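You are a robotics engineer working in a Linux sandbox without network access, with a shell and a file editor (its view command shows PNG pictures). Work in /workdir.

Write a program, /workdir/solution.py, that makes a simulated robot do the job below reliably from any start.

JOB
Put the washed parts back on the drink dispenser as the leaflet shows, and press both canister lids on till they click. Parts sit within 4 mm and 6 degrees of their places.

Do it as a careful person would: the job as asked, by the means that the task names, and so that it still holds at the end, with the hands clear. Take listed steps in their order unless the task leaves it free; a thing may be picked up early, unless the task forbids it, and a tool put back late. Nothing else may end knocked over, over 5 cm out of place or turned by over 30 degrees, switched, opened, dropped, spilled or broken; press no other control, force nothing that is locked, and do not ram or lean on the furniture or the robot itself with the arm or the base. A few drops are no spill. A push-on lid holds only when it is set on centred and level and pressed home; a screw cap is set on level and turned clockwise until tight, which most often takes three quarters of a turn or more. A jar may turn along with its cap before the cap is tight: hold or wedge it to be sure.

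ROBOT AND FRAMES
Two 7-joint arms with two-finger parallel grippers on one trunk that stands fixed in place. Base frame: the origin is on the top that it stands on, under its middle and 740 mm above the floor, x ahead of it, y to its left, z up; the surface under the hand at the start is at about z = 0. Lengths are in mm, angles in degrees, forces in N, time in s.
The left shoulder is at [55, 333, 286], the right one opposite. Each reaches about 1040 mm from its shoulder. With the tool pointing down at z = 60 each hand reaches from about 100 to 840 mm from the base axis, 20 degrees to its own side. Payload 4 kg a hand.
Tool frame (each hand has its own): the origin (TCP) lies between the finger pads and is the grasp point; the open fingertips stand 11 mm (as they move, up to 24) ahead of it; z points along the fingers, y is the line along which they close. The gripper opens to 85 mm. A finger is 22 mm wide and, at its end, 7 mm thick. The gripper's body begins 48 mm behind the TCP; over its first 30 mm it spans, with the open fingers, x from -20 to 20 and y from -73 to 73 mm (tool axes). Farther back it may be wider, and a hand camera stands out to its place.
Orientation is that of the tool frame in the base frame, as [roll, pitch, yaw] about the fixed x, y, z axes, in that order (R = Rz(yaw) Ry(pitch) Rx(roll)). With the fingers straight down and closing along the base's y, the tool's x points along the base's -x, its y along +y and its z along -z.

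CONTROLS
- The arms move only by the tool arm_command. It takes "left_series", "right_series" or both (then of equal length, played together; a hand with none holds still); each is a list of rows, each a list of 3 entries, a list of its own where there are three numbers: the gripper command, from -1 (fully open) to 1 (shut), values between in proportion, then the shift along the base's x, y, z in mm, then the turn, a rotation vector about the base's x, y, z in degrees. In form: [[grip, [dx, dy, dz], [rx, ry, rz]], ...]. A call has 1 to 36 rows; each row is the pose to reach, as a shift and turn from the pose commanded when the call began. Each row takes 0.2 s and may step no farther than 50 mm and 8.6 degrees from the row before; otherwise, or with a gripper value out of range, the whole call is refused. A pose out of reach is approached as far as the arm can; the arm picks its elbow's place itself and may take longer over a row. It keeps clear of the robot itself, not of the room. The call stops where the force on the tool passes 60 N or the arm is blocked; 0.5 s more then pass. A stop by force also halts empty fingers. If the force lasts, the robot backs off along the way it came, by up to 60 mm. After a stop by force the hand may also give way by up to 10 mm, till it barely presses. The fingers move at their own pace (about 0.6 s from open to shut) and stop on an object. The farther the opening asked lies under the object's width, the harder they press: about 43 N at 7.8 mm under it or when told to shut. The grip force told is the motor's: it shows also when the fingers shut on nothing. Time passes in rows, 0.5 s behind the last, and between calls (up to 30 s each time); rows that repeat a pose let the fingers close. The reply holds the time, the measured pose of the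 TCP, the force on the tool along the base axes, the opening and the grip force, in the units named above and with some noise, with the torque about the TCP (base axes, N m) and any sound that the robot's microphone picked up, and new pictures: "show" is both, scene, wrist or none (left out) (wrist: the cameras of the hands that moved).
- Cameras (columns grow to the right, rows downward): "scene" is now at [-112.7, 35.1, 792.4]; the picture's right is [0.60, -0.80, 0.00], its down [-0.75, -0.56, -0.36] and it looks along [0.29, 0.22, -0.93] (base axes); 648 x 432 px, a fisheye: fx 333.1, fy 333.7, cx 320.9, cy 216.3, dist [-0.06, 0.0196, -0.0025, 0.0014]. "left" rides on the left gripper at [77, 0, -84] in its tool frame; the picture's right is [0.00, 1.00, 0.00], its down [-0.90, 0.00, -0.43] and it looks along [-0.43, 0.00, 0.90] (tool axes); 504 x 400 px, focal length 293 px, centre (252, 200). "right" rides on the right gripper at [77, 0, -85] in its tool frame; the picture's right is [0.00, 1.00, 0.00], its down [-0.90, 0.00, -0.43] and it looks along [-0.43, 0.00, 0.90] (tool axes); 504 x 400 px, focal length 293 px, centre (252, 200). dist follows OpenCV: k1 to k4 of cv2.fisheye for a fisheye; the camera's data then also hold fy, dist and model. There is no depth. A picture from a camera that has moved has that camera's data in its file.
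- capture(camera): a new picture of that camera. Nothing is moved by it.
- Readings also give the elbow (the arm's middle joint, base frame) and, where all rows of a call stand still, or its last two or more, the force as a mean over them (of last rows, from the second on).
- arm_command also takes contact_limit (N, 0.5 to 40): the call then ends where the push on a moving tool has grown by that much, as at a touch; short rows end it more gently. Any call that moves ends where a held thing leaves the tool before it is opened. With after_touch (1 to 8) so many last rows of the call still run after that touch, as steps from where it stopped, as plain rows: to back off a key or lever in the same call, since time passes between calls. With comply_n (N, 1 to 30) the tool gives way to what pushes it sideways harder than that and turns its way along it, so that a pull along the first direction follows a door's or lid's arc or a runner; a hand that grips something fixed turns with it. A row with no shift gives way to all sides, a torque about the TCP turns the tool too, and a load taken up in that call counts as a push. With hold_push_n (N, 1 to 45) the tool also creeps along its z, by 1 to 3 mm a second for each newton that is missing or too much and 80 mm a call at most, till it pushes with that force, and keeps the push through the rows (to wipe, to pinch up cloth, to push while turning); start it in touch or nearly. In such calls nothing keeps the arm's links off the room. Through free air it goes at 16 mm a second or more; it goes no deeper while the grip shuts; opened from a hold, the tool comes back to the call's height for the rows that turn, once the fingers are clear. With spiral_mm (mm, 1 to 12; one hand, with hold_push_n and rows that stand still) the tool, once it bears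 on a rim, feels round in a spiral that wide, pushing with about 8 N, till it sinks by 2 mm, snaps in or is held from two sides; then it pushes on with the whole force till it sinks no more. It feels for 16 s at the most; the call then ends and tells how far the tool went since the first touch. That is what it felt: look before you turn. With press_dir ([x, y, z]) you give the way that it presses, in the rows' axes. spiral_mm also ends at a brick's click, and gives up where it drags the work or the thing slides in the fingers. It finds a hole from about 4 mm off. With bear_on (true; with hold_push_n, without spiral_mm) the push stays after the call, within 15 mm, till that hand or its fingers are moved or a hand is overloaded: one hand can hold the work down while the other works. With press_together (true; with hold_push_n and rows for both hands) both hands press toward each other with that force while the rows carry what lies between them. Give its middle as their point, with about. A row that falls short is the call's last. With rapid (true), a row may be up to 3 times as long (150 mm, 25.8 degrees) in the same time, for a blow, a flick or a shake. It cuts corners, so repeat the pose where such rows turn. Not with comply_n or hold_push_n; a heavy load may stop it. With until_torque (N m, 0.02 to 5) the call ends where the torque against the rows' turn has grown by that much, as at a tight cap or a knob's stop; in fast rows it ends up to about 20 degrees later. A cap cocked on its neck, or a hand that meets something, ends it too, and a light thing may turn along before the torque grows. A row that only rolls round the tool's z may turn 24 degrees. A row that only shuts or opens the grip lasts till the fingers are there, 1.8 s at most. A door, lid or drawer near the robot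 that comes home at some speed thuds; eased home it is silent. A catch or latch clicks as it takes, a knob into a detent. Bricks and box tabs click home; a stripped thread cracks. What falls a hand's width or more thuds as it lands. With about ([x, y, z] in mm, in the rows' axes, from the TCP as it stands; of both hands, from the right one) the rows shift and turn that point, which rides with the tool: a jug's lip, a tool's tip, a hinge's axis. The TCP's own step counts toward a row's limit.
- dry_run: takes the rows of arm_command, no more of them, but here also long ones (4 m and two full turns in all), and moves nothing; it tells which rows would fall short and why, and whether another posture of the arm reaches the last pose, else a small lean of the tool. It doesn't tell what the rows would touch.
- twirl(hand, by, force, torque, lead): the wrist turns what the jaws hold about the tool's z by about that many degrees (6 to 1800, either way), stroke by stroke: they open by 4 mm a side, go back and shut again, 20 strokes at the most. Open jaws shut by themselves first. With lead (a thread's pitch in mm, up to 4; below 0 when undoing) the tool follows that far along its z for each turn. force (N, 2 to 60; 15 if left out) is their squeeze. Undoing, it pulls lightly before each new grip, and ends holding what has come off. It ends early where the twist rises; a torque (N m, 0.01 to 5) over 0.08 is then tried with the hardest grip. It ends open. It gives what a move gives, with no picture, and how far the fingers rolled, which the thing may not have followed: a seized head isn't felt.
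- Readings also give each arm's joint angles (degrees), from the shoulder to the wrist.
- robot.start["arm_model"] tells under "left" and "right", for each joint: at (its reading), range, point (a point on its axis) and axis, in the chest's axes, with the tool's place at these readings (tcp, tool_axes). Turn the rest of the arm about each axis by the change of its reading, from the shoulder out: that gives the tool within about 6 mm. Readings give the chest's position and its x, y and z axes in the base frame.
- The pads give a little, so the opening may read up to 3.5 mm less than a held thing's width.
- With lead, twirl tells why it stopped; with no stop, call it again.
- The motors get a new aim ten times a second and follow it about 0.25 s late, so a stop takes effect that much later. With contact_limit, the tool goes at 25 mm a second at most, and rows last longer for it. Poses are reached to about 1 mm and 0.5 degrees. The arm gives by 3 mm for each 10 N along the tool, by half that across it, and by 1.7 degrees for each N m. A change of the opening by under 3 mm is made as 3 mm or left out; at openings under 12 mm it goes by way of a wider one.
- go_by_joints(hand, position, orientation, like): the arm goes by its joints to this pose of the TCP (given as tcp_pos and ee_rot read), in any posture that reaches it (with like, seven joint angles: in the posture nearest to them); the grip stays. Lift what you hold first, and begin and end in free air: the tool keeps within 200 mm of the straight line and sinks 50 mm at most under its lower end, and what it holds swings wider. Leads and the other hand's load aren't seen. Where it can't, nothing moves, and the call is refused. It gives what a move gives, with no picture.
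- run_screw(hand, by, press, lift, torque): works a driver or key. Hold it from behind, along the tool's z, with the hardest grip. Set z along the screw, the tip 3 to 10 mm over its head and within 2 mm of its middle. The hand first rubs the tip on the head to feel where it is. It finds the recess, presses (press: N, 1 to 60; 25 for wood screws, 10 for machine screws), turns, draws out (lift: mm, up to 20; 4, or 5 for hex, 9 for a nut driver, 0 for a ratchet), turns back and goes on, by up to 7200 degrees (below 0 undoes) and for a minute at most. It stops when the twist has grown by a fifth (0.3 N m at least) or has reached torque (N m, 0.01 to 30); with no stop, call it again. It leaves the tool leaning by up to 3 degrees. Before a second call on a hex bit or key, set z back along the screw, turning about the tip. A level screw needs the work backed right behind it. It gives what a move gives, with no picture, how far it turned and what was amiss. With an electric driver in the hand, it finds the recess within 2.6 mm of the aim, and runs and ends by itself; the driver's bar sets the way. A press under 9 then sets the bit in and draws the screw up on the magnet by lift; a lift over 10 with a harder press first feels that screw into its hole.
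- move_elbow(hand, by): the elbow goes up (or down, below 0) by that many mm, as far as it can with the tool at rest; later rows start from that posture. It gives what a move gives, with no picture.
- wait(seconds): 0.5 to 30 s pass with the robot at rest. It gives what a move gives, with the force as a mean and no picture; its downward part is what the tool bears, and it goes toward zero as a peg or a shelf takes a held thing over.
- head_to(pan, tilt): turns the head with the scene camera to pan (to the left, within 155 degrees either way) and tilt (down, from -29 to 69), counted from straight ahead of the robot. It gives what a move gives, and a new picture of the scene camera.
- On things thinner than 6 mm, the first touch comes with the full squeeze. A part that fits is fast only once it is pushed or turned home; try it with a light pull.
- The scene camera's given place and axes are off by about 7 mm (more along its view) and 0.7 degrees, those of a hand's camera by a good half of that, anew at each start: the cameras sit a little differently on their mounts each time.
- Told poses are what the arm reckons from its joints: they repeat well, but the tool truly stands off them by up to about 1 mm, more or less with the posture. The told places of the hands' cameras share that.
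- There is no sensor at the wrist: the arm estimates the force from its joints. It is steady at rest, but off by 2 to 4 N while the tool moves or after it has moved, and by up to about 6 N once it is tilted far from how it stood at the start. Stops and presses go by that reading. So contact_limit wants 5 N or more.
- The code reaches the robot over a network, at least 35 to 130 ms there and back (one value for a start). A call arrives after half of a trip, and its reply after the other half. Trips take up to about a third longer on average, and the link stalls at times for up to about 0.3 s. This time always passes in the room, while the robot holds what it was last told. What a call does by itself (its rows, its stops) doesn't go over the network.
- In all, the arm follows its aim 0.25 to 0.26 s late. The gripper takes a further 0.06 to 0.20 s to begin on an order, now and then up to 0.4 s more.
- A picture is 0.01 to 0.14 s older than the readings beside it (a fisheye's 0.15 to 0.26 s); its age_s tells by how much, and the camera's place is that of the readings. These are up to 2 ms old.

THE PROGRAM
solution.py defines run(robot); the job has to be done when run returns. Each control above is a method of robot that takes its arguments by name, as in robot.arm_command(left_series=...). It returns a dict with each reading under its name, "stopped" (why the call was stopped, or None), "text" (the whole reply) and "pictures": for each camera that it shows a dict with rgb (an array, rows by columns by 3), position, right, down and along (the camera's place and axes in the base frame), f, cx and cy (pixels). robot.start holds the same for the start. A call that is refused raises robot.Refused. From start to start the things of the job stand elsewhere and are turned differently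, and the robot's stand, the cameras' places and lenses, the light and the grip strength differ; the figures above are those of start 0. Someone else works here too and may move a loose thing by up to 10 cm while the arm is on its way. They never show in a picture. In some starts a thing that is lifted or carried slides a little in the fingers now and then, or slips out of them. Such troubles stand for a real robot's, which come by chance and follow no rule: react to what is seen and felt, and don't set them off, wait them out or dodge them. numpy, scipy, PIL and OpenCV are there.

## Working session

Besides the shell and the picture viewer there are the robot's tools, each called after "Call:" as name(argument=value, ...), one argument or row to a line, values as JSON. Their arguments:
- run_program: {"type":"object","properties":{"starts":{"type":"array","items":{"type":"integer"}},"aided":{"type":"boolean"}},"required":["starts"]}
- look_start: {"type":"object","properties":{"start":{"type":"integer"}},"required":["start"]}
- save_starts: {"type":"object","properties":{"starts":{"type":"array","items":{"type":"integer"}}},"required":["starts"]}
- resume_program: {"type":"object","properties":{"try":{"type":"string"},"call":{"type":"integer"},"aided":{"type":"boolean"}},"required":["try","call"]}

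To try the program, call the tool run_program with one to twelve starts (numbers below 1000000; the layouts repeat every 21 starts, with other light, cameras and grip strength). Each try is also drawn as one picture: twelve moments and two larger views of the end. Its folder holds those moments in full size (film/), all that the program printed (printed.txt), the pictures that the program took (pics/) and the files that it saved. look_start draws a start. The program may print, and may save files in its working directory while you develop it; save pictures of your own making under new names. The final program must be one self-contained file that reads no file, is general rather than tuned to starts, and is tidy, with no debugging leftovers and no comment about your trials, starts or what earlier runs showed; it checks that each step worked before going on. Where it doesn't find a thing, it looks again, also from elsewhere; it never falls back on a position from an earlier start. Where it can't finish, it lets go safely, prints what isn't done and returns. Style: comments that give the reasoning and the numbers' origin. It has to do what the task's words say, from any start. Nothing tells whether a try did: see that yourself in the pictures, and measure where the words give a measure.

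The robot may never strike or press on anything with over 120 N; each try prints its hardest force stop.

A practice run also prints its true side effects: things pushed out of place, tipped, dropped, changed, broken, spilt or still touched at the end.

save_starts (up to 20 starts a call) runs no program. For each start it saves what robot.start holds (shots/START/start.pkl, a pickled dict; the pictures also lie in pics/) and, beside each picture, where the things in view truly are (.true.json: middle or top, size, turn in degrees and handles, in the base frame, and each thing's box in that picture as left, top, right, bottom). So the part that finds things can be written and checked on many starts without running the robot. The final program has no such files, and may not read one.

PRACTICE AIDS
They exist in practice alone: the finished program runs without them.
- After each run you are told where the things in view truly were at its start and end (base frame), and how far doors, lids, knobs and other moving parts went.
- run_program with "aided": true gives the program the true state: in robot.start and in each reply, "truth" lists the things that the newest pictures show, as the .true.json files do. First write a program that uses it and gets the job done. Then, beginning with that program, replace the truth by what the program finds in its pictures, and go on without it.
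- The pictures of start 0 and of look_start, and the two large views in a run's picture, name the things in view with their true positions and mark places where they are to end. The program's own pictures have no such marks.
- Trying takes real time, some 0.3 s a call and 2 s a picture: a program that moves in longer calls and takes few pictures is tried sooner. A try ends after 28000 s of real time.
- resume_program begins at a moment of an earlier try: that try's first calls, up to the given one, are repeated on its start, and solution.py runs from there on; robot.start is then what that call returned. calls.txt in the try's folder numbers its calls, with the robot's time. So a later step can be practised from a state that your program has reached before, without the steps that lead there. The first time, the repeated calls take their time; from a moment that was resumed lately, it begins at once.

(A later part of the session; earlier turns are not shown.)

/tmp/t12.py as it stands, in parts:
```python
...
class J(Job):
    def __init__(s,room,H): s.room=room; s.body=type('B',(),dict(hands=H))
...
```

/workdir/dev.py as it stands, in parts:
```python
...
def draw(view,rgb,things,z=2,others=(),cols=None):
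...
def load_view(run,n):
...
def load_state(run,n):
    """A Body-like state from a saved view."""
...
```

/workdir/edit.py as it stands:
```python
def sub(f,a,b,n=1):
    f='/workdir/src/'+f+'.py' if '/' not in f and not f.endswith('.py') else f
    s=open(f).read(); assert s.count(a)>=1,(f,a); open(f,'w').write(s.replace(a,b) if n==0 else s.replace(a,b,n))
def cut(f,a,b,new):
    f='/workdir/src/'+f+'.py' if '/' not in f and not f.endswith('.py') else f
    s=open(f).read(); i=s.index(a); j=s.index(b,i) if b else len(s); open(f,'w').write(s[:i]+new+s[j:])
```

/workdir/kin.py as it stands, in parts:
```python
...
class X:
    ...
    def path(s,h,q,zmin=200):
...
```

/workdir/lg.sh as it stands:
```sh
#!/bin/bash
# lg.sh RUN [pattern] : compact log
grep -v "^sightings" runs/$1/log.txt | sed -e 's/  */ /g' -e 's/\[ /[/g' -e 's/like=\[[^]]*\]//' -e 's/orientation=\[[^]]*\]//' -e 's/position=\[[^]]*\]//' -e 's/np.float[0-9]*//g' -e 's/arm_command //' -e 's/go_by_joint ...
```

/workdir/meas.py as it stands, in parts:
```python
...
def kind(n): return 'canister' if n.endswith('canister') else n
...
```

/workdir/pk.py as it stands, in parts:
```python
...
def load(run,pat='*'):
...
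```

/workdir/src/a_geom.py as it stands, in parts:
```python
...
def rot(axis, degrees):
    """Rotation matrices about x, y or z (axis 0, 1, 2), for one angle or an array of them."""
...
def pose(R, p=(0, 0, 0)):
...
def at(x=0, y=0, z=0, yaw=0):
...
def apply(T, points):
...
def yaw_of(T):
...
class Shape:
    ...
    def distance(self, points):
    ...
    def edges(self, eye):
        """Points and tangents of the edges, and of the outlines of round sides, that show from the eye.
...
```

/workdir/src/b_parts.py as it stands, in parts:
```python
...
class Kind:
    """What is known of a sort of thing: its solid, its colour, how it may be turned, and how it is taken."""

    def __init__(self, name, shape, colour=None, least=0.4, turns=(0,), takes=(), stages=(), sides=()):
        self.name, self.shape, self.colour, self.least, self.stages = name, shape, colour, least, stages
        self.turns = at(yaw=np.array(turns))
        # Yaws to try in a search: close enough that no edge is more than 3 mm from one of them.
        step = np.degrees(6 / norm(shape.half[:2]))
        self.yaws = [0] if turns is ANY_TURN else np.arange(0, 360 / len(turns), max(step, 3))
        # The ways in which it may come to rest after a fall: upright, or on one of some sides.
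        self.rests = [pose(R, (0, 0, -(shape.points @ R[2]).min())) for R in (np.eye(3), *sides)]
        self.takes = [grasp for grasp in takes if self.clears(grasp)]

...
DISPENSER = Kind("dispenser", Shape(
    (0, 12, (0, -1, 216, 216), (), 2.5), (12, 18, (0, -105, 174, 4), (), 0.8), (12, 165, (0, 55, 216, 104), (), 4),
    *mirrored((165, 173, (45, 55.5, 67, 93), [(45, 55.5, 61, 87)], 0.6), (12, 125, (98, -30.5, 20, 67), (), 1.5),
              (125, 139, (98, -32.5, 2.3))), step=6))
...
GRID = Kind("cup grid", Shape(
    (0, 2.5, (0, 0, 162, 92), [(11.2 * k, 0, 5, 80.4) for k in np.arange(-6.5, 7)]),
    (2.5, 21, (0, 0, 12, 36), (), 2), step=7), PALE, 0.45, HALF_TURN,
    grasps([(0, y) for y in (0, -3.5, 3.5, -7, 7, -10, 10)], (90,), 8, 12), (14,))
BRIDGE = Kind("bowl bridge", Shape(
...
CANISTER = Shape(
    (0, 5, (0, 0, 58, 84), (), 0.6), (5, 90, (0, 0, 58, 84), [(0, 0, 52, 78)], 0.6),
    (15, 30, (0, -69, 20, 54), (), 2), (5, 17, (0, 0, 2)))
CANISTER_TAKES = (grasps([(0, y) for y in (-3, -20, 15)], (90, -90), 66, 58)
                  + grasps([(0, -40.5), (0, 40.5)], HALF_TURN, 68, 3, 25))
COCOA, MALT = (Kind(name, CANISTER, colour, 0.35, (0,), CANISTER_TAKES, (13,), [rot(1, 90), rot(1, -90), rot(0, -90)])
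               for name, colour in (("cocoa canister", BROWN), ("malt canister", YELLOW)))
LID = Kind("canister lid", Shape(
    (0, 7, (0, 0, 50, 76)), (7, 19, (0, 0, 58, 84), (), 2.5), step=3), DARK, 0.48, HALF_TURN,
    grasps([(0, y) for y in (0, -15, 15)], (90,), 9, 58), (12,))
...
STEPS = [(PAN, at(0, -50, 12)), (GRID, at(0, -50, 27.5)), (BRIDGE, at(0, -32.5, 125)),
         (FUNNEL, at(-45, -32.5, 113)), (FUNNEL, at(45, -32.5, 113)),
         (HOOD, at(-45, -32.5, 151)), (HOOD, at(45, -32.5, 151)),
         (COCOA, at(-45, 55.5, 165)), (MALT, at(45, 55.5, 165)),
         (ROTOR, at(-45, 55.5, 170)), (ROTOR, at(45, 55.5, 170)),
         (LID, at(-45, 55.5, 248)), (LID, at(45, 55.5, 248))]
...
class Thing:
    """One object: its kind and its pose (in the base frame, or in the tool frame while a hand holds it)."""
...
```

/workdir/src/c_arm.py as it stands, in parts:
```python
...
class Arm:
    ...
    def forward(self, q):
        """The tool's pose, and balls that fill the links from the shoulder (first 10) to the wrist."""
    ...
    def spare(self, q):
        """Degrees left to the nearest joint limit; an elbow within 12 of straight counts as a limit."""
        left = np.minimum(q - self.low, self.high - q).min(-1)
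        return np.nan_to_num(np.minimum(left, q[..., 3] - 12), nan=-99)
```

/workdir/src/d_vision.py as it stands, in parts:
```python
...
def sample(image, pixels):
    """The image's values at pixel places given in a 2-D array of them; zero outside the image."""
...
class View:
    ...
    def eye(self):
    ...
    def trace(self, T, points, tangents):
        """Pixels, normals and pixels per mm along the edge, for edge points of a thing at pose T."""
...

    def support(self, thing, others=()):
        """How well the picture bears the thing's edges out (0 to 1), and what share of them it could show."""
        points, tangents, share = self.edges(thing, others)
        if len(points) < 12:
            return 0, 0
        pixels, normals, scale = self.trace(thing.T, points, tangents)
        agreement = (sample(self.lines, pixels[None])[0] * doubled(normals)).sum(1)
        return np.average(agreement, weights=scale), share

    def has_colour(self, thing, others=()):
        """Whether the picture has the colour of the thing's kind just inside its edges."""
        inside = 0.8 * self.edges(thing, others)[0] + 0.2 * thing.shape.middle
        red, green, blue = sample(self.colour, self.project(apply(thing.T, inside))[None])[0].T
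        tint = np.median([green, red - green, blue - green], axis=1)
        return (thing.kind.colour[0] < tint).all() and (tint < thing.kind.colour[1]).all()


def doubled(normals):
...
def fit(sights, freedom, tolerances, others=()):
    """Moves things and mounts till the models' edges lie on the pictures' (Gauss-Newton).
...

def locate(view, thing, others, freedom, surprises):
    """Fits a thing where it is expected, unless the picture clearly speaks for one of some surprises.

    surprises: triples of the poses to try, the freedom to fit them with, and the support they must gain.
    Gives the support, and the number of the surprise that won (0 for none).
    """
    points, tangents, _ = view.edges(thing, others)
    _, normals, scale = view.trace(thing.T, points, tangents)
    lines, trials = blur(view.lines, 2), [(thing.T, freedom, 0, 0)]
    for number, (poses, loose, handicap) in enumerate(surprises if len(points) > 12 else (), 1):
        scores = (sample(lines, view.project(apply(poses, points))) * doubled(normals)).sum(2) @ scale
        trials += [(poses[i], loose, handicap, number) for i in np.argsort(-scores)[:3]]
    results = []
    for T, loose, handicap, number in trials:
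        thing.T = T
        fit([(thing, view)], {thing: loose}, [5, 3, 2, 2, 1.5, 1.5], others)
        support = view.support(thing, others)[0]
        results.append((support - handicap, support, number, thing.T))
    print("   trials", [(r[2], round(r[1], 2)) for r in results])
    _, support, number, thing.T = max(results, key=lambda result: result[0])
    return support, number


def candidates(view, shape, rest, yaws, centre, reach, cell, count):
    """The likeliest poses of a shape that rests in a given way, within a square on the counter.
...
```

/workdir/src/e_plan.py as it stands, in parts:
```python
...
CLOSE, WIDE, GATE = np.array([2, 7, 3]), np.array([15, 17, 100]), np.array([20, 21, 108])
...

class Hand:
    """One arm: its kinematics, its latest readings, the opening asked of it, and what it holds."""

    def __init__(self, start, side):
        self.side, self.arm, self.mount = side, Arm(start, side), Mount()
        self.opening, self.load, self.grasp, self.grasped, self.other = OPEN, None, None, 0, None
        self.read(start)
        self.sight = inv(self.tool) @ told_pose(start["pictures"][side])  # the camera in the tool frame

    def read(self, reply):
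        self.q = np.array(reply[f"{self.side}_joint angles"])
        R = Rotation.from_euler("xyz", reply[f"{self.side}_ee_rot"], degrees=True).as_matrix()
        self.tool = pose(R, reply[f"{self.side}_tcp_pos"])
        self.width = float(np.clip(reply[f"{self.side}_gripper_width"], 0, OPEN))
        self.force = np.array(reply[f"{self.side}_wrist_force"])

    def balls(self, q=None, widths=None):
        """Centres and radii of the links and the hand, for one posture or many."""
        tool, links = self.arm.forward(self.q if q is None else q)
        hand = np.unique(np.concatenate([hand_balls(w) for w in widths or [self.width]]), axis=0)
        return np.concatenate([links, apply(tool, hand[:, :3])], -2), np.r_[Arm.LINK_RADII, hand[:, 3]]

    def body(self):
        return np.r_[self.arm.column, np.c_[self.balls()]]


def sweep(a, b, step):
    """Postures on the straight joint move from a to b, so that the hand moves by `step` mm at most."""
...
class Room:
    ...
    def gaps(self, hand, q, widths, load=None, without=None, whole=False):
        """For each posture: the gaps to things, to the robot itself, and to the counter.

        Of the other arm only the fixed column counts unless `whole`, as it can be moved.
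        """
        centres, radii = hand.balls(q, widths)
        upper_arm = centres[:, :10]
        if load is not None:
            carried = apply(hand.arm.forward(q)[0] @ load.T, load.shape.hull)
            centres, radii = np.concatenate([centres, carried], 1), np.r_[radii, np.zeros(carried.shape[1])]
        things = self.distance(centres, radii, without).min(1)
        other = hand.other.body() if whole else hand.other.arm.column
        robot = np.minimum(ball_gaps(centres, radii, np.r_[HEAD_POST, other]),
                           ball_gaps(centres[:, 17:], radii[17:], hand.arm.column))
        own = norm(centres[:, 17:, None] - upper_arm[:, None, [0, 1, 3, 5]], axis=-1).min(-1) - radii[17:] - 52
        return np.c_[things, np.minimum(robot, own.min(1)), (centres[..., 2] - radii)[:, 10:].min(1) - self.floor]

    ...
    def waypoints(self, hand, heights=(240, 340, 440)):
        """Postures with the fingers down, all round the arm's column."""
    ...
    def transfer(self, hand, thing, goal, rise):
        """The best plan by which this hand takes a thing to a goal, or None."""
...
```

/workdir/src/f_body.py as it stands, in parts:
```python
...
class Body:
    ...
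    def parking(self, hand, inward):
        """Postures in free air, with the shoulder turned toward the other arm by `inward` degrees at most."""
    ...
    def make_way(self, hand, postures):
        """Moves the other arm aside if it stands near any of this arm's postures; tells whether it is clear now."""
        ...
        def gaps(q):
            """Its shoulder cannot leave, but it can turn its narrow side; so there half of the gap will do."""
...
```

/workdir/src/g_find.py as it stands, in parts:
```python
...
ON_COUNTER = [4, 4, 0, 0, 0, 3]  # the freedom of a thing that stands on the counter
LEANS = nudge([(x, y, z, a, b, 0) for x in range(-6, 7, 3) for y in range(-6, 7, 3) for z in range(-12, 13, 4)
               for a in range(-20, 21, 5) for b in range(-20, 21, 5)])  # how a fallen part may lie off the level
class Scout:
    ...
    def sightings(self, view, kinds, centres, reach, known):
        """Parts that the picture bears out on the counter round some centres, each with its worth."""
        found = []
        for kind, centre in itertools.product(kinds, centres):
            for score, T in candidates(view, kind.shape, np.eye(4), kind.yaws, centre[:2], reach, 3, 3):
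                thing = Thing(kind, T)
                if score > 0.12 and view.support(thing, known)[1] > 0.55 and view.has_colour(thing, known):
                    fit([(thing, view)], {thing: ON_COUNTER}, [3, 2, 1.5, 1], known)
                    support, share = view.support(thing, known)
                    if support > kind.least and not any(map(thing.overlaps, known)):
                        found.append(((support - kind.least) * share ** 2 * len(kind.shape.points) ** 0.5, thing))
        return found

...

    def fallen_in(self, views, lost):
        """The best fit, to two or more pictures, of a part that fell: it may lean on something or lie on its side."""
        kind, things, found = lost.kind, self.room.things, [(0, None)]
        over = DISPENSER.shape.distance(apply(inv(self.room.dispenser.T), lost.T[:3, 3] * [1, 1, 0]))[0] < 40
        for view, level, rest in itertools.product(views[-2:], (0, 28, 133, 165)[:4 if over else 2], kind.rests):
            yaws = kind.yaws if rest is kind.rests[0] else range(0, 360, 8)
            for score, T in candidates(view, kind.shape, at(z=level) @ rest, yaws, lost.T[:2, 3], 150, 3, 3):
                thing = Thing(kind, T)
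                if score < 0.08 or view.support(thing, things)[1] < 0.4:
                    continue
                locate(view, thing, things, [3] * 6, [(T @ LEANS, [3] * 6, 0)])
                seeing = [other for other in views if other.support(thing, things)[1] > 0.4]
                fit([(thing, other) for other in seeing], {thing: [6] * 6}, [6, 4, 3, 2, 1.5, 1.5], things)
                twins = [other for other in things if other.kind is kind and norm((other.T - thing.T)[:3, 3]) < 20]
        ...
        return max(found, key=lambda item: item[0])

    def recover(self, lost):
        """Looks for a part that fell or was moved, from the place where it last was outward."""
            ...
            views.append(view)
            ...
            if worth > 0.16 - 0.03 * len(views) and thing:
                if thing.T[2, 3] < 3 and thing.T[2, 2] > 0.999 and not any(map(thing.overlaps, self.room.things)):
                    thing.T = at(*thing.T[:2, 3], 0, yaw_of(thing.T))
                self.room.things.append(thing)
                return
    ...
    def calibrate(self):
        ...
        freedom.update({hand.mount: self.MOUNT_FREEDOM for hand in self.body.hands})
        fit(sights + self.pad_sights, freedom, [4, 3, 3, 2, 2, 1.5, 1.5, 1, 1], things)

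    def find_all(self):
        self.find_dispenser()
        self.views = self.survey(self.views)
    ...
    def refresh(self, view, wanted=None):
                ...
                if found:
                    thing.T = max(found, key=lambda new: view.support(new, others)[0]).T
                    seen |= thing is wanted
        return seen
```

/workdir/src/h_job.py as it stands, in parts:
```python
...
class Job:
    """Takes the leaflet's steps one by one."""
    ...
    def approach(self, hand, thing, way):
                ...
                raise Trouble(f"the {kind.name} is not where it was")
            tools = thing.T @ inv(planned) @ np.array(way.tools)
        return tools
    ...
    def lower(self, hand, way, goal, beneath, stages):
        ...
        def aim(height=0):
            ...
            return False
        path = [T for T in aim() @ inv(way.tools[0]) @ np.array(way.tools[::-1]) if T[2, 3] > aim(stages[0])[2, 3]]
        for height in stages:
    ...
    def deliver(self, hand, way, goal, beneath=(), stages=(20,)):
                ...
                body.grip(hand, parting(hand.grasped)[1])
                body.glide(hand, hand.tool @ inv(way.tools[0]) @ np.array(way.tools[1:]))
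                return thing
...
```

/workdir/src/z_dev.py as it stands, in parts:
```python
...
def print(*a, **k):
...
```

```bash
cd /workdir; ./lg.sh 021_start19 | sed -n '/view 22 /,/view 50 /p' | grep -E "measure|trials|view (2[2-7]|3[4-6]|4[4-9])|stopped|>> the|cl=" | cut -c1-220 | head -70
```

```text
 view 22 left [220. 642.6 286.8]
>> trials [(0, (0.43)), (1, (0.41)), (1, (0.43)), (1, (0.43)), (2, (0.47)), (2, (0.46)), (2, (0.43))]
measure 0.7s sup 0.43 in hand [-3.3 -49.6 34. ] [0. 0. -167.9] err ([0.1, 1.2, 0.2, 0.2], 0) ('dispenser', [-1.3, 3.2, -0. , 0.1])
 #61 162s left 6 rows to 1.00 [-0.3 1. -60. ] [-0.1 0.2 -0.1] cl=8 -> [218.5 556.9 166. ] q [-62. 15. 0. 120. -7. 56. -24.] w 2.9 F [1.2 0.1 0.6] 
 view 23 left [219. 644.3 226.6]
>> trials [(0, (0.39)), (1, (0.35)), (1, (0.41)), (1, (0.41)), (2, (0.44)), (2, (0.43)), (2, (0.39))]
measure 1.0s sup 0.39 in hand [-3.4 -49.6 33.7] [0. 0. -167.9] err ([0.3, 0.7, 0.5, 0.3], 0) ('dispenser', [-0.1, 3.2, -0. , 0.1])
 #63 164s left 2 rows to 1.00 [1.7 -0.4 -0.3] [-0. 0.2 -0.2] cl=8 -> [219.9 556.6 165.8] q [-61. 15. 0. 120. -6. 56. -25.] w 2.9 F [0.2 -0.5 -0.7] 
 view 24 left [222. 643.9 226.5]
>> trials [(0, (0.42)), (1, (0.45)), (1, (0.45)), (1, (0.41)), (2, (0.48)), (2, (0.46)), (2, (0.39))]
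measure 0.6s sup 0.45 in hand [-3.8 -49.6 35.6] [0.1 0. -167.9] err ([-0.9, 0.6, -0.3, -0.3], 1) ('dispenser', [-0.5, 3.2, -0. , -0.1])
 #65 165s left 2 rows to 1.00 [0. 0.6 1.8] [-0.1 -0.6 0.2] cl=8 -> [220.4 557.3 167.8] q [-61. 15. 0. 120. -7. 56. -24.] w 2.9 F [-0.2 -0.4 -1.3] 
 view 25 left [221.8 644.7 228.4]
>> trials [(0, (0.46)), (1, (0.46)), (1, (0.44)), (1, (0.36)), (2, (0.46)), (2, (0.45)), (2, (0.41))]
measure 0.6s sup 0.46 in hand [-3.9 -49.6 35.6] [0.1 0. -167.9] err ([0. , 0.3, -0.8, -0.2], 0) ('dispenser', [-0.6, 3.1, -0. , -0. ])
 #67 167s left 2 rows to 1.00 [-0.6 -0.3 -0.2] [0. 0.1 0.2] cl=8 -> [219.7 556.6 167.5] q [-61. 15. 0. 120. -7. 56. -24.] w 2.9 F [0.3 0.3 -0.7] 
 #68 169s left 8 rows to 1.00 [0.1 0.4 -107.9] [0. 0. -0.3] cl=8 -> [219.7 557.3 128.9] q [-61. 20. 0. 123. -8. 48. -22.] w 2.9 F [0.5 1. 0.6] stopped in row 4 (left hand): the force on the tool changed by as much as was
 view 26 left [220.8 644.9 287.4]
>> trials [(0, (0.16)), (1, (0.17)), (1, (0.18)), (1, (0.2)), (2, (0.36)), (2, (0.26)), (2, (0.33))]
measure 0.6s sup 0.36 in hand [-10.6 -49.6 30.2] [0. -0. -146.7] err ([0.1, 3.9, 30.2, -0.3], 20) ('dispenser', [-0.3, 1.9, -0. , -0.2])
>> the drip pan could not be set down
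 #73 174s left 3 rows to 1.00 [-0.4 0.3 36.1] [0. -0. 0.] cl=15 -> [219.8 556.7 264.4] q [-59. 7. 2. 109. -6. 75. -27.] w 2.9 F [0. 0.8 -2.6] 
 view 27 left [117.3 817.8 168. ]
>> trials [(0, (0.41)), (1, (0.38)), (1, (0.27)), (1, (0.27)), (2, (0.42)), (2, (0.33)), (2, (0.32))]
measure 1.6s sup 0.41 in hand [-10.6 -49.6 30.4] [-0. -0. -146.6] err ([0.2, 0.1, 1.9, -0.2], 1)
 #76 184s left 10 rows to 1.00 [-0.2 -0.3 -93.1] [-0.1 -0.3 0. ] cl=8 -> [41.8 745. 50.8] q [-78. 52. 2. 85. 18. 71. 25.] w 2.9 F [1.9 -0.3 -0.2] 
>> trials [(0, (0.45)), (1, (0.37)), (1, (0.34)), (1, (0.29)), (2, (0.45)), (2, (0.34)), (2, (0.35))]
measure 0.6s sup 0.45 in hand [-10.6 -49.6 30.3] [-0. -0. -146.6] err ([-0.6, -0.7, 0.8, -0.2], 0)
 #78 186s left 2 rows to 1.00 [1. 0.4 -0.5] [0.1 0.5 0. ] cl=8 -> [43.4 745.3 50.6] q [-78. 52. 2. 85. 18. 71. 25.] w 2.9 F [1.6 -0.2 -0.9] 
>> trials [(0, (0.44)), (1, (0.33)), (1, (0.35)), (1, (0.33)), (2, (0.44)), (2, (0.33)), (2, (0.37))]
measure 0.6s sup 0.44 in hand [-10.6 -49.6 30.3] [-0. -0. -146.6] err ([-0.2, -0.3, 1.2, -0.1], 1)
 #80 189s left 8 rows to 1.00 [-0.6 0.1 -23.3] [-0.1 -0.2 -0.1] cl=8 -> [43. 745.3 30.6] q [-78. 54. 2. 86. 18. 69. 24.] w 2.9 F [2.2 0.1 2.1] stopped in row 8 (left hand): the force on the tool changed by as much as was
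>> trials [(0, (0.45)), (1, (0.35)), (1, (0.32)), (1, (0.29)), (2, (0.44)), (2, (0.42)), (2, (0.36))]
measure 1.0s sup 0.45 in hand [-10.6 -49.7 30.1] [-0. -0. -146.6] err ([-0.4, -0.2, 0.3, -0.2], 0)
 #87 200s left 9 rows to 0.48 [-0.2 0.5 -89.7] [0.1 0.1 0.1] cl=8 -> [34.9 738.4 56.6] q [-94. 35. 0. 112. -0. 33. 49.] w 22.0 F [0.5 2.1 0.6] 
 #89 201s left 2 rows to 0.48 [0.4 -0.4 -24.3] [0.1 0.1 0.1] cl=8 -> [35.3 737.9 32.6] q [-93. 38. 0. 114. -0. 28. 49.] w 22.0 F [0.8 0.7 1.5] 
 view 34 left [221.7 625.2 302.5]
>> trials [(0, (0.46)), (1, (0.47)), (1, (0.47)), (1, (0.47)), (2, (0.42)), (2, (0.51)), (2, (0.43))]
measure 0.6s sup 0.46 in hand [0.3 -49.8 32.1] [0. -0. 180.] err ([0.1, 0.3, 0.8, -0.2], 0) ('dispenser', [0. , 1.8, -0. , 0.1])
 #95 214s left 6 rows to 1.00 [-0.1 -0.8 -60.9] [0.1 -0.1 0.2] cl=8 -> [219.6 551.2 163.3] q [-55. 8. -1. 129. 0. 43. -36.] w 2.9 F [0.9 1.1 0.2] 
 view 35 left [220. 623.9 241. ]
>> trials [(0, (0.53)), (1, (0.49)), (1, (0.5)), (1, (0.5)), (2, (0.54)), (2, (0.55)), (2, (0.5))]
measure 0.6s sup 0.53 in hand [0.2 -49.7 31.3] [0. 0. 180.] err ([0.4, -0.2, 1.2, 0.3], 0) ('dispenser', [-0.1, 1.8, -0. , 0.1])
 #97 217s left 8 rows to 1.00 [0.6 0.2 -108. ] [-0.1 0.2 -0.2] cl=8 -> [220.1 552. 137. ] q [-55. 11. -0. 132. 0. 36. -36.] w 2.9 F [-0.2 1. 0.7] stopped in row 3 (left hand): the force on the tool changed by as much as 
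>> the drip pan could not be set down
 view 36 left [-2.7 652.5 222.8]
>> trials [(0, (0.25)), (1, (0.23)), (1, (0.22)), (1, (0.17)), (2, (0.32)), (2, (0.22)), (2, (0.32))]
measure 0.6s sup 0.25 in hand [-0.3 -50.2 31. ] [0. 0. 180.] err ([0. , 0.9, 22.1, 0.2], 14)
 #102 228s left 10 rows to 1.00 [-0.5 -0.5 -94.1] [-0. -0.1 -0.1] cl=8 -> [69.8 650.9 52.2] q [-87. 29. 2. 129. -3. 22. -88.] w 2.9 F [0. 0. 5.4] 
>> trials [(0, (0.28)), (1, (0.26)), (1, (0.26)), (1, (0.28)), (2, (0.27)), (2, (0.27)), (2, (0.27))]
measure 1.3s sup 0.28 in hand [-0.5 -50.1 30.5] [0. 0. 180.] err ([1.3, 0.1, 21.8, 0.1], 14)
 #104 231s left 2 rows to 1.00 [-0.5 0.4 -1.7] [-0.1 0.2 -0. ] cl=8 -> [69.6 651.4 51.7] q [-88. 29. 2. 129. -4. 22. -87.] w 2.9 F [0.3 -1.1 7.1] 
>> trials [(0, (0.25)), (1, (0.26)), (1, (0.24)), (1, (0.23)), (2, (0.26)), (2, (0.33)), (2, (0.31))]
measure 0.8s sup 0.25 in hand [-0.6 -50.2 29.8] [0. 0. 180.] err ([0.5, 0.6, 21.9, 0. ], 14)
 #106 233s left 2 rows to 1.00 [-0.4 -0.2 -1.9] [-0. 0.5 0.1] cl=8 -> [69.2 651.9 50.1] q [-87. 30. 2. 129. -3. 22. -88.] w 2.9 F [1. -0.1 7.9] 
>> trials [(0, (0.34)), (1, (0.33)), (1, (0.32)), (1, (0.31)), (2, (0.3)), (2, (0.31)), (2, (0.32))]
measure 0.7s sup 0.34 in hand [-1. -50.2 29.1] [-0. 0. 180.] err ([1.5, 1.1, 20.9, -0.1], 13)
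 #108 235s left 2 rows to 1.00 [-0.4 -0.7 -1. ] [0.1 0.3 0.2] cl=8 -> [69.1 651.5 49.2] q [-86. 30. 3. 129. -3. 21. -89.] w 2.9 F [0.7 0.1 7.5] 
 #109 237s left 8 rows to 1.00 [-0.3 -0.3 -23.1] [-0. -0.3 0. ] cl=8 -> [67.7 651.7 30.9] q [-87. 33. 3. 130. -4. 18. -88.] w 2.9 F [0. 0.3 0.4] stopped in row 8 (left hand): the force on the tool changed by as much as w
>> trials [(0, (0.39)), (1, (0.43)), (1, (0.43)), (1, (0.43)), (2, (0.46)), (2, (0.45)), (2, (0.43))]
measure 0.8s sup 0.43 in hand [-1.4 -50.1 32. ] [-0. 0. 180.] err ([1.8, 0.9, -1. , 0.2], 0)
 #116 248s left 9 rows to 0.48 [-2.8 0.3 -90.1] [0. 0. -0.3] cl=8 -> [69.5 751. 57.8] q [-77. 37. 5. 109. 15. 37. -112.] w 22.0 F [1.2 0.7 1.9] 
 #118 250s left 2 rows to 0.48 [0.4 0.1 -23.7] [0. -0.1 0. ] cl=8 -> [70.4 751.3 33.8] q [-76. 40. 6. 110. 15. 33. -112.] w 22.0 F [0.7 -0.5 1.8] 
 view 44 left [218.7 499. 316.8]
>> trials [(0, (0.53)), (1, (0.54)), (1, (0.53)), (1, (0.42)), (2, (0.57)), (2, (0.52)), (2, (0.57))]
measure 0.8s sup 0.53 in hand [-3.7 -49.8 34. ] [-180. 0. 168.] err ([-0.1, 0.3, -0.1, -0.1], 0) ('dispenser', [-0.7, 0.9, -0. , 0.1])
 #125 275s left 6 rows to 1.00 [-0.5 0.3 -59.8] [-0. 0.1 0.2] cl=8 -> [219.6 554.6 165.9] q [-62. 15. -0. 120. -7. 55. 155.] w 2.9 F [1.4 0.8 3.4] 
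 view 45 left [219. 499.4 256.8]
>> trials [(0, (0.52)), (1, (0.54)), (1, (0.55)), (1, (0.47)), (2, (0.57)), (2, (0.5)), (2, (0.51))]
measure 0.7s sup 0.52 in hand [-3.7 -49.8 34. ] [-180. 0. 168.] err ([-0.6, 0.3, -0.1, 0.4], 0) ('dispenser', [-1.2, 1.1, -0. , 0. ])
```

```bash
cd /workdir; cat > /tmp/t23.py <<'E'
import sys; sys.path.insert(0,'/workdir')
from dev import *
ims=[]
for a in sys.argv[1:]:
    run,n=a.split(':'); v=load_view(run,int(n)); th=v.things+([v.held] if v.held else [])
    ims.append(draw(v,v.rgb,th[-1:]+th[:1],2,th,[(0,255,0),(0,255,255)]))
cv2.imwrite('v/a.png',np.hstack(ims) if len(ims)<3 else np.vstack([np.hstack(ims[:2]),np.hstack(ims[2:4])]))
E
python3 /tmp/t23.py 021_start19:45 021_start19:37
```

```text
(no output)
```

View /workdir/v/a.png

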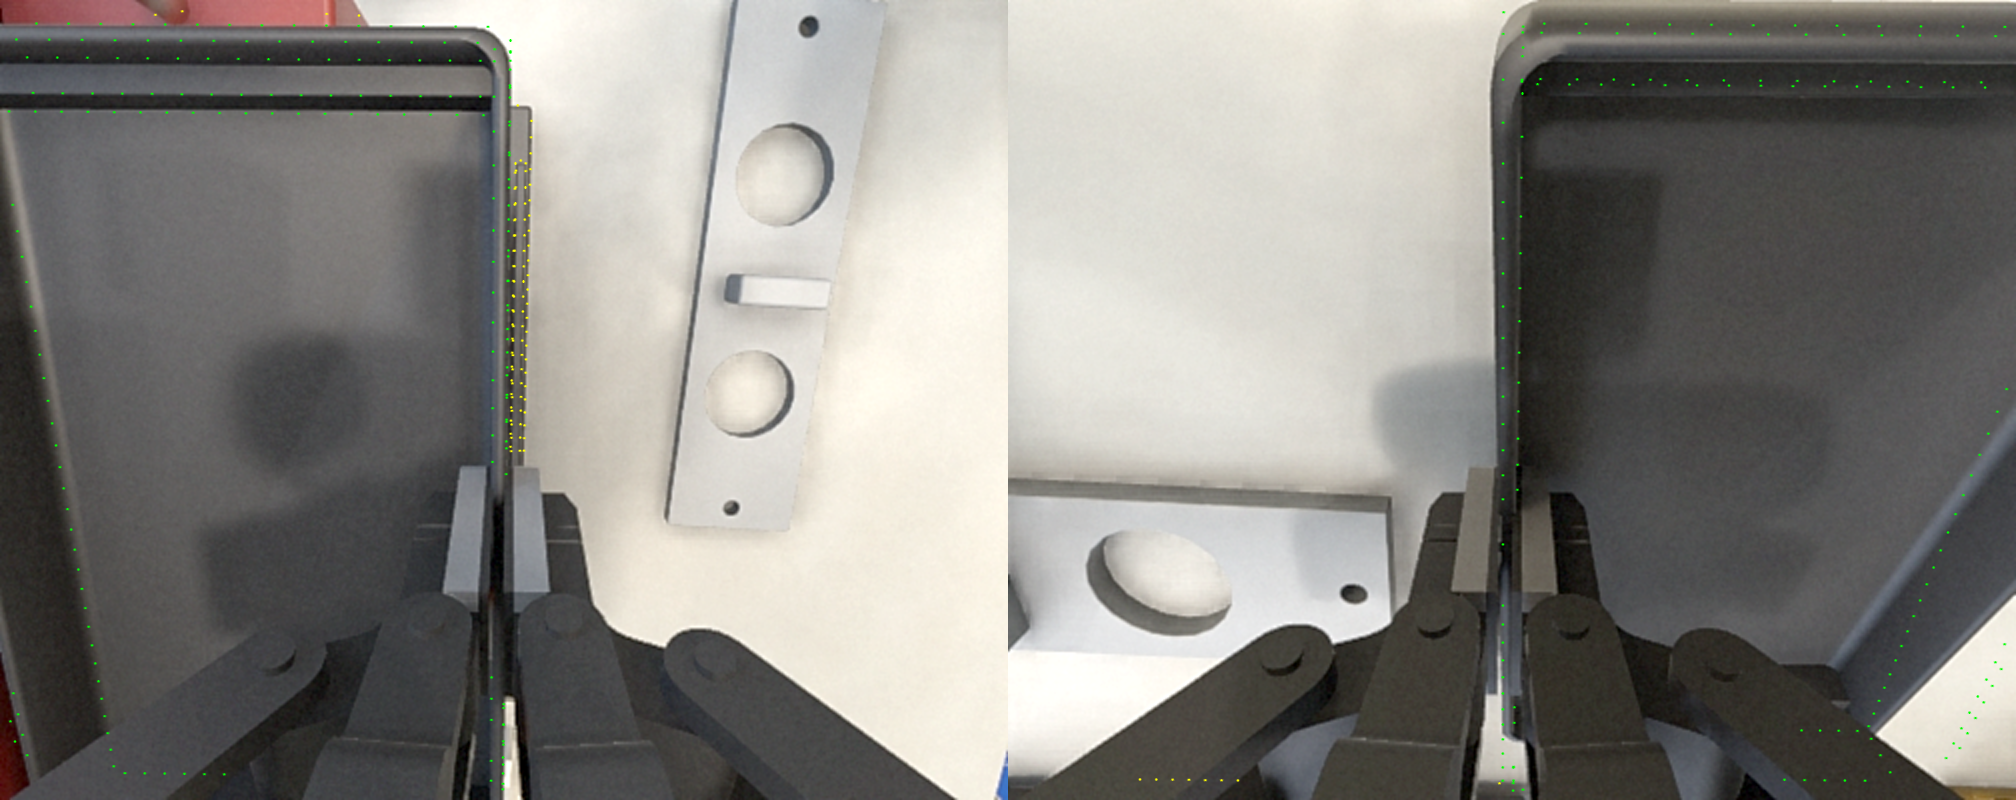

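```bash
cd /workdir; python3 - <<'E'
from edit import *
cut('d_vision','    def support(self, thing','    def has_colour','''    def agreement(self, thing, others):
        """For each bit of edge that can show: how well the picture bears it out (up to 1), and its pixels."""
        points, tangents, share = self.edges(thing, others)
        if len(points) < 12:
            return np.zeros(1), np.ones(1), 0
        pixels, normals, scale = self.trace(thing.T, points, tangents)
        return (sample(self.lines, pixels[None])[0] * doubled(normals)).sum(1), scale * thing.shape.step, share

    def support(self, thing, others=()):
        """How well the picture bears the thing's edges out on average, and what share of them it could show."""
        agreement, lengths, share = self.agreement(thing, others)
        return np.average(agreement, weights=lengths), share

    def evidence(self, thing, others=()):
        """The pixels of edge that are borne out, less what a fit finds by chance."""
        agreement, lengths, _ = self.agreement(thing, others)
        return (agreement - 0.15) @ lengths

''')
E
cat > /tmp/t24.py <<'E'
import sys; sys.path.insert(0,'/workdir')
from dev import *
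res={}
for run in sys.argv[1:]:
    for f in sorted(glob.glob(f'/workdir/runs/{run}/v*.pkl')):
        n=int(f[-7:-4]); d=pickle.load(open(f,'rb'))
        if d['side']=='scene' or not d['truth'] or n<2: continue
        if any(h[0]==d['side'] and h[4] for h in d['hands']): continue
        tt=[t for t in d['truth'] if t['name'] in('cocoa canister','malt canister','cup grid') and t['tilt']<2]
        if not tt: continue
        v=load_view(run,n)
        for t in map(true_thing,tt):
            if t.T[2,3]>3 and t.kind is GRID: continue
            others=[o for o in v.things if o.kind is not t.kind]
            if v.support(t,others)[1]<0.3: continue
            al=[np.eye(4)]+([at(yaw=180)] if t.kind is not GRID else [at(11.2),at(-11.2)])
            ev=[];su=[]
            for A in al:
                u=Thing(t.kind,t.T@A); fit([(u,v)],{u:[2,2,0,0,0,1]},[3,2,1.5],others); ev.append(v.evidence(u,others)); su.append(v.support(u,others)[0])
            m=ev[0]-max(ev[1:]); ms=su[0]-max(su[1:])
            res.setdefault(t.kind.name,[]).append((m,ms))
            if m<10: print(run,n,t.kind.name,'z',round(t.T[2,3]),'share %.2f'%v.support(t,others)[1],np.round(ev),np.round(su,2).tolist(),'dist',round(norm(v.eye-t.T[:3,3])))
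for k,r in res.items():
    r=np.array(r); print(k,len(r),'wrong by evidence',(r[:,0]<0).sum(),'by support',(r[:,1]<0).sum(),np.percentile(r[:,0],[5,25,50]))
E
python3 /tmp/t24.py 021_start19 021_start1 021_start4 021_start15
```

```text
021_start1 9 cup grid z 0 share 0.55 [545. 468. 541.] [0.53, 0.52, 0.49] dist 553
021_start4 10 cup grid z 0 share 0.45 [294. 221. 297.] [0.22, 0.21, 0.21] dist 139
021_start4 11 cup grid z 0 share 0.41 [ 79.  45. 215.] [0.17, 0.16, 0.2] dist 123
021_start15 82 malt canister z 0 share 0.63 [229. 226.] [0.53, 0.44] dist 436
cocoa canister 51 wrong by evidence 0 by support 11 [29.  54.1 75.7]
malt canister 56 wrong by evidence 0 by support 6 [25.8 59.9 75.5]
cup grid 36 wrong by evidence 2 by support 1 [  1.9 107.1 212.5]
```

```bash
cd /workdir; python3 - <<'E'
from edit import *
# look-alikes
sub('b_parts','''    def __init__(self, name, shape, colour=None, least=0.4, turns=(0,), takes=(), stages=(), sides=()):
        self.name, self.shape, self.colour, self.least, self.stages = name, shape, colour, least, stages
''','''    def __init__(self, name, shape, colour=None, least=0.4, turns=(0,), takes=(), stages=(), sides=(), mistakes=()):
        self.name, self.shape, self.colour, self.least, self.stages = name, shape, colour, least, stages
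        self.mistakes = mistakes  # moves that leave most of its edges where they were
''')
sub('b_parts','''(90,), 8, 12), (14,))''','''(90,), 8, 12), (14,), mistakes=[at(11.2), at(-11.2)])''')
sub('b_parts','''COCOA, MALT = (Kind(name, CANISTER, colour, 0.35, (0,), CANISTER_TAKES, (13,), [rot(1, 90), rot(1, -90), rot(0, -90)])
''','''COCOA, MALT = (Kind(name, CANISTER, colour, 0.35, (0,), CANISTER_TAKES, (13,),
                    [rot(1, 90), rot(1, -90), rot(0, -90)], [at(yaw=180)])
''')
sub('d_vision','''def locate(view''','''def settle(thing, views, others):
    """Takes one of the poses that a thing is easily mistaken for, if the pictures clearly speak for it."""
    others = [other for other in others if other is not thing]
    for T in [thing.T @ mistake for mistake in thing.kind.mistakes]:
        rival = Thing(thing.kind, T)
        fit([(rival, view) for view in views], {rival: [2, 2, 0, 0, 0, 1]}, [3, 2, 1.5], others)
        if sum(view.evidence(rival, others) - view.evidence(thing, others) for view in views) > 10:
            thing.T = rival.T


def locate(view''')
sub('g_find','''                    fit([(thing, view)], {thing: ON_COUNTER}, [3, 2, 1.5, 1], known)
''','''                    fit([(thing, view)], {thing: ON_COUNTER}, [3, 2, 1.5, 1], known)
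                    settle(thing, [view], known)
''')
sub('g_find','''        fit(sights + self.pad_sights, freedom, [4, 3, 3, 2, 2, 1.5, 1.5, 1, 1], things)
''','''        fit(sights + self.pad_sights, freedom, [4, 3, 3, 2, 2, 1.5, 1.5, 1, 1], things)
        for thing in things:
            settle(thing, [view for seen, view in sights if seen is thing], things)
''')
sub('g_find','''                    thing.T = max(found, key=lambda new: view.support(new, others)[0]).T
''','''                    thing.T = max(found, key=lambda new: view.evidence(new, others)).T
''')
cut('g_find','    def fallen_in(','    def recover(','''    def borne_out(self, thing, views, freedom):
        """Fits a part to the pictures that show it. Gives its spare support, or -1 where it can't be."""
        things, kind = self.room.things, thing.kind
        views = [view for view in views if view.support(thing, things)[1] > 0.4]
        fit([(thing, view) for view in views], {thing: freedom}, [6, 4, 3, 2, 1.5, 1.5], things)
        settle(thing, views, things)
        supports = np.array([view.support(thing, things) for view in views])
        twins = [other for other in things if other.kind is kind and norm((other.T - thing.T)[:3, 3]) < 20]
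        if len(views) < 2 or twins or supports[:, 1].min() < 0.3 or apply(thing.T, kind.shape.hull)[:, 2].min() < -4:
            return -1
        coloured = any(view.has_colour(thing, things) for view in views)
        return np.average(supports[:, 0], weights=supports[:, 1]) - kind.least if coloured else -1

    def fallen_in(self, views, lost):
        """The best fit, to two or more pictures, of a part that fell: it may lean on something or lie on its side."""
        kind, things, found = lost.kind, self.room.things, [(0, None)]
        over = DISPENSER.shape.distance(apply(inv(self.room.dispenser.T), lost.T[:3, 3] * [1, 1, 0]))[0] < 40
        for view, level, rest in itertools.product(views[-2:], (0, 28, 133, 165)[:4 if over else 2], kind.rests):
            yaws = kind.yaws if rest is kind.rests[0] else range(0, 360, 8)
            for score, T in candidates(view, kind.shape, at(z=level) @ rest, yaws, lost.T[:2, 3], 150, 3, 3):
                flat, leaning = Thing(kind, T), Thing(kind, T)
                if score > 0.08 and view.support(flat, things)[1] > 0.4:
                    locate(view, leaning, things, [3] * 6, [(T @ LEANS, [3] * 6, 0)])
                    found.append((self.borne_out(leaning, views, [6] * 6), leaning))
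                    if flat.loose:  # a free fit always gains a little, so it has to be clearly better
                        found.append((self.borne_out(flat, views, ON_COUNTER) + 0.05, flat))
        return max(found, key=lambda item: item[0])

''')
sub('g_find','''                if thing.T[2, 3] < 3 and thing.T[2, 2] > 0.999 and not any(map(thing.overlaps, self.room.things)):
                    thing.T = at(*thing.T[:2, 3], 0, yaw_of(thing.T))
''','')
sub('c_arm','''an elbow within 12 of straight counts as a limit."""''','''the arm falls short once its elbow is within 20 of straight."""''')
sub('c_arm','q[..., 3] - 12)','q[..., 3] - 20)')
# ways keep their directions
sub('e_plan','''class Hand:''','''def begun_at(way, tool):
    """The tool poses of a way, moved so that it begins at a slightly different pose."""
    places = np.array(way.tools)[:, :3, 3]
    return pose(tool[:3, :3], places - places[0] + tool[:3, 3])


class Hand:''')
sub('h_job','tools = thing.T @ inv(planned) @ np.array(way.tools)','tools = begun_at(way, thing.T @ inv(planned) @ way.tools[0])')
sub('h_job','[T for T in aim() @ inv(way.tools[0]) @ np.array(way.tools[::-1]) if','[T for T in begun_at(way, aim())[::-1] if')
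sub('h_job','hand.tool @ inv(way.tools[0]) @ np.array(way.tools[1:])','begun_at(way, hand.tool)[1:]')
E
cat /tmp/t12.py; ./lg.sh 021_start1 | grep -B12 -A8 "finds no way" | cut -c1-200
```

```text
__import__('sys').path.insert(0,'/workdir')
from dev import *
from multiprocessing import Pool
EXTRA={4:(270,600),12:(270,500),19:(320,550)}
class Done(Exception): pass
class J(Job):
    def __init__(s,room,H): s.room=room; s.body=type('B',(),dict(hands=H))
    def take(s,plan): s.first=plan
    def deliver(s,h,way,goal): s.place=goal(); return s.first.thing
def one(n):
    st=pickle.load(open(f'shots/{n}/start.pkl','rb')); H=[Hand(st,s) for s in ('left','right')]; H[0].other,H[1].other=H[1],H[0]
    room=Room(); room.things=layout(n); room.floor=0
    if n in EXTRA: room.things.append(Thing(DISPENSER,at(*EXTRA[n],0,-90)))
    room.dispenser=[t for t in room.things if t.kind is DISPENSER][0]; out=f'{n} {room.dispenser.T[:2,3]}: '; t0=time.time(); job=J(room,H)
    f=lambda p:f'{p.hand.side[0]}{p.cost:.0f}/{np.degrees(np.arccos(-p.grasp.tool[2,2])):.0f}'
    for kind,seat in STEPS:
        c=[t for t in room.things if t.kind is kind and t.seat is None]; goal=room.dispenser.T@seat
        if not c: t=Thing(kind,goal); t.seat=seat; room.things.append(t); out+=' ?'; continue
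        p=job.plan(c,goal,kind.stages[0]); out+=f' {kind.name.split()[-1][:3]}:'
        if not p:
            t=c[0]; t1=time.time()
            try:
                out+=f'{t.T[:2,3]}'; job.relay(t,goal); out+=f'{f(job.first)}>{t.T[:2,3]}({time.time()-t1:.0f}s)'; p=job.plan(c,goal,kind.stages[0])
            except Trouble as e: out+=f'FAIL({time.time()-t1:.0f}s)'
        if p: t=p.thing; out+=f(p)
        t.T=goal; t.seat=seat
    return out+f' {time.time()-t0:.0f}s'
with Pool(2) as p:
    for o in p.imap(one,eval(sys.argv[1])): print(o,flush=True)
 #355 764s right 9 rows to -0.74 [1. -0.2 -90.1] [-0. -0. -0.2] cl=8 -> [802.2 -213.9 55.2] q [18. 72. 2. 33. 22. 69. -79.] w 74.8 F [-1.8 1.4 1. ] 
 #356 765s capture camera=right 
 view 126 right [821.4 -243.3 173. ]
>> below ((0.8646197057405468), (1.0)) [-0.1 -0.2 -0. -0. -0. 0.1]
 #357 766s right 2 rows to -0.74 [-0. 0.3 -23.8] [0.1 -0.1 -0.1] cl=8 -> [802.4 -213.3 31. ] q [19. 73. 2. 34. 22. 67. -80.] w 74.8 F [-2.8 2. 1.4] 
 #358 766s capture camera=right 
 view 127 right [821.5 -242.8 148.8]
>> below ((0.6928363514393088), (1.0)) [0.1 -0. -0. -0. -0. -0. ]
 #359 768s right 4 rows to 1.00 [0. 0. 0.] [0. 0. 0.] -> [802.6 -213.1 31.5] q [19. 73. 2. 34. 22. 67. -80.] w 58.0 F [-2.7 2.1 1.5] 
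 #360 770s right 10 rows to 1.00 [-0.3 -0.6 113.9] [-0.1 -0.1 -0.2] -> [802.4 -213.7 145.1] q [18. 68. 2. 24. 21. 81. -74.] w 58.0 F [-1.3 1.2 -1.1] 
 #361 773s J right    -> [579.1 -330.1 440.5] q [-0. 32. -0. 38. 0. 110. -74.] w 58.0 F [-1.5 0.9 -1.8] 
 #362 774s J right    -> [580.2 -330. 439.9] q [-0. 32. -0. 37. 0. 110. -74.] w 58.0 F [-1.3 1.1 -1.4] 
>> the right arm finds no way
 #363 776s J right    -> [633.3 -330. 328.6] q [0. 31. 0. 61. -0. 80. -49.] w 58.0 F [-1.3 1.3 -0.4] 
 #364 778s J right    -> [637.1 -330.4 224.3] q [-0. 29. -0. 85. -0. 50. -24.] w 58.0 F [-1.3 1.9 0.4] 
 #365 780s J right    -> [596.8 -331.1 145.6] q [-2. 28. -2. 109. 1. 19. -1.] w 58.0 F [-1.3 1.7 0.5] 
 #366 781s capture camera=right 
 view 128 right [632.3 -333.8 263.3]
>> trials [(0, (0.89)), (1, (0.87)), (1, (0.86)), (1, (0.86)), (2, (0.86)), (2, (0.77)), (2, (0.74))]
measure 0.6s sup 0.89 in hand [-0.1 3.6 32.3] [-90. -0. 156.1] err ([-0.6, 0.1, -0.7, -0.3], 0)
 #367 785s right 10 rows to 1.00 [-0.3 -0.3 -93.3] [-0.3 -0.1 0.2] cl=8 -> [595.7 -331.4 51.9] q [-0. 39. -0. 113. 2. 4. -1.] w 58.0 F [-1. 0.3 0.7] 
```

```bash
cd /workdir; cat > /tmp/t25.py <<'E'
import sys; sys.path.insert(0,'/workdir')
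from dev import *
b=load_state('021_start1',127); room=b.room; L,R=b.hands
job=Job.__new__(Job); job.body=b; job.room=room
lid=min([t for t in room.things if t.kind is LID and t.seat is None],key=lambda t:norm(t.T[:3,3]-R.tool[:3,3]))
seat=[s for k,s in STEPS if k is LID][len([t for t in room.things if t.kind is LID and t.seat is not None])]
print(L.q,L.tool[:3,3],seat[:3,3])
p=room.transfer(R,lid,room.dispenser.T@seat,12); print(p.put.joints[0],p.put.joints[-1])
room.things.remove(lid); R.load=Thing(LID,inv(p.grasp.tool)); R.width=58; R.q=np.array([0,32,0,38,0,110,-74.]); R.tool=R.arm.forward(R.q)[0]
path=room.route(R,p.put.joints[-1],whole=False); print(path)
post=np.concatenate([sweep(a,c,90) for a,c in zip([R.q,*path],path)]+[[q] for q in p.put.joints[::3]])
b.follow=lambda h,path:print('follow',h.side,path)
b.glide=lambda h,t,**k:print('glide',h.side)
_r=room.route
def route(h,g,whole): r=_r(h,g,whole); print('route',h.side,g,r is not None); return r
room.route=route
print(b.make_way(R,post))
print(room.gaps(L,L.q[None],[L.width],None,whole=True))
E
python3 /tmp/t25.py
```

```text
[ 19.8  11.1  -1.4  69.6   0.3  99.3 140.6] [424.4 189.3 440.1] [ 45.   55.5 248. ]
[  44.8   45.6    0.    47.7   17.3  103.5 -133.2] [  44.8   45.6    0.    41.2   17.9  109.8 -131.2]
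[[  44.8   45.6    0.    41.2   17.9  109.8 -131.2]]
False
[[ 20.2  40.  415.6]]
```

```bash
cd /workdir; python3 - <<'E'
from edit import *
sub('e_plan','''        things = self.distance(centres, radii, without).min(1)
''','''        things = self.distance(centres[:, 2:], radii[2:], without).min(1)  # the shoulder stays where it is
''')
E
python3 /tmp/t25.py; cat >> /tmp/t25.py <<'E'
w=room.waypoints(L); g=room.gaps(L,w,[L.width]); print(len(w),(g>=GATE).all(1).sum(), len(b.parking(L,50))); print(np.c_[w,g][::6])
E
python3 /tmp/t25.py | tail -32
```

```text
[ 19.8  11.1  -1.4  69.6   0.3  99.3 140.6] [424.4 189.3 440.1] [ 45.   55.5 248. ]
[  44.8   45.6    0.    47.7   17.3  103.5 -133.2] [  44.8   45.6    0.    41.2   17.9  109.8 -131.2]
[[  44.8   45.6    0.    41.2   17.9  109.8 -131.2]]
False
[[ 31.7  40.  415.6]]
[ 19.8  11.1  -1.4  69.6   0.3  99.3 140.6] [424.4 189.3 440.1] [ 45.   55.5 248. ]
[  44.8   45.6    0.    47.7   17.3  103.5 -133.2] [  44.8   45.6    0.    41.2   17.9  109.8 -131.2]
[[  44.8   45.6    0.    41.2   17.9  109.8 -131.2]]
False
[[ 31.7  40.  415.6]]
153 24 10
[[ 167.7   -0.3    0.   120.3    0.    60.   140.6  -77.7   40.   215.6]
 [ 167.9   31.6    0.    76.     0.    72.5  140.6 -322.1   40.   215.6]
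 [ 146.8   15.1    0.   101.8    0.    63.   140.6 -147.8   40.   215.6]
 [ 125.7   -0.3    0.   120.3    0.    60.   140.6   20.1   32.2  215.6]
 [ 125.9   31.6    0.    76.     0.    72.5  140.6 -126.8  -32.   215.6]
 [ 104.8   15.1    0.   101.8    0.    63.   140.6   40.   -35.4  215.6]
 [  83.7   -0.3    0.   120.3    0.    60.   140.6   28.2   40.   215.6]
 [  83.9   31.6    0.    76.     0.    72.5  140.6   40.    40.   215.6]
 [  62.8   15.1    0.   101.8    0.    63.   140.6   40.    40.   215.6]
 [  41.7   -0.3    0.   120.3    0.    60.   140.6    8.8   40.   215.6]
 [  41.9   31.6    0.    76.     0.    72.5  140.6   -8.3   40.   215.6]
 [  20.8   15.1    0.   101.8    0.    63.   140.6   39.1   40.   215.6]
 [  -0.3   -0.3    0.   120.3    0.    60.   140.6    2.3   40.   215.6]
 [  -0.1   31.6    0.    76.     0.    72.5  140.6   -6.8   40.   215.6]
 [ -21.2   15.1    0.   101.8    0.    63.   140.6 -111.    40.   215.6]
 [ -42.3   -0.3    0.   120.3    0.    60.   140.6 -149.9   40.   215.6]
 [ -42.1   31.6    0.    76.     0.    72.5  140.6 -317.2   40.   215.6]
 [ -63.2   15.1    0.   101.8    0.    63.   140.6 -316.9   40.   215.6]
 [ -84.3   -0.3    0.   120.3    0.    60.   140.6 -236.    40.   215.6]
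 [ -84.1   31.6    0.    76.     0.    72.5  140.6 -484.6   40.   215.6]
 [-105.2   15.1    0.   101.8    0.    63.   140.6 -357.4   40.   215.6]
 [-126.3   -0.3    0.   120.3    0.    60.   140.6 -205.2   40.   215.6]
 [-126.1   31.6    0.    76.     0.    72.5  140.6 -407.4   40.   215.6]
 [-147.2   15.1    0.   101.8    0.    63.   140.6 -199.4   40.   215.6]
 [-168.3   -0.3    0.   120.3    0.    60.   140.6  -66.5   40.   215.6]
 [-168.1   31.6    0.    76.     0.    72.5  140.6 -311.1   40.   215.6]]
```

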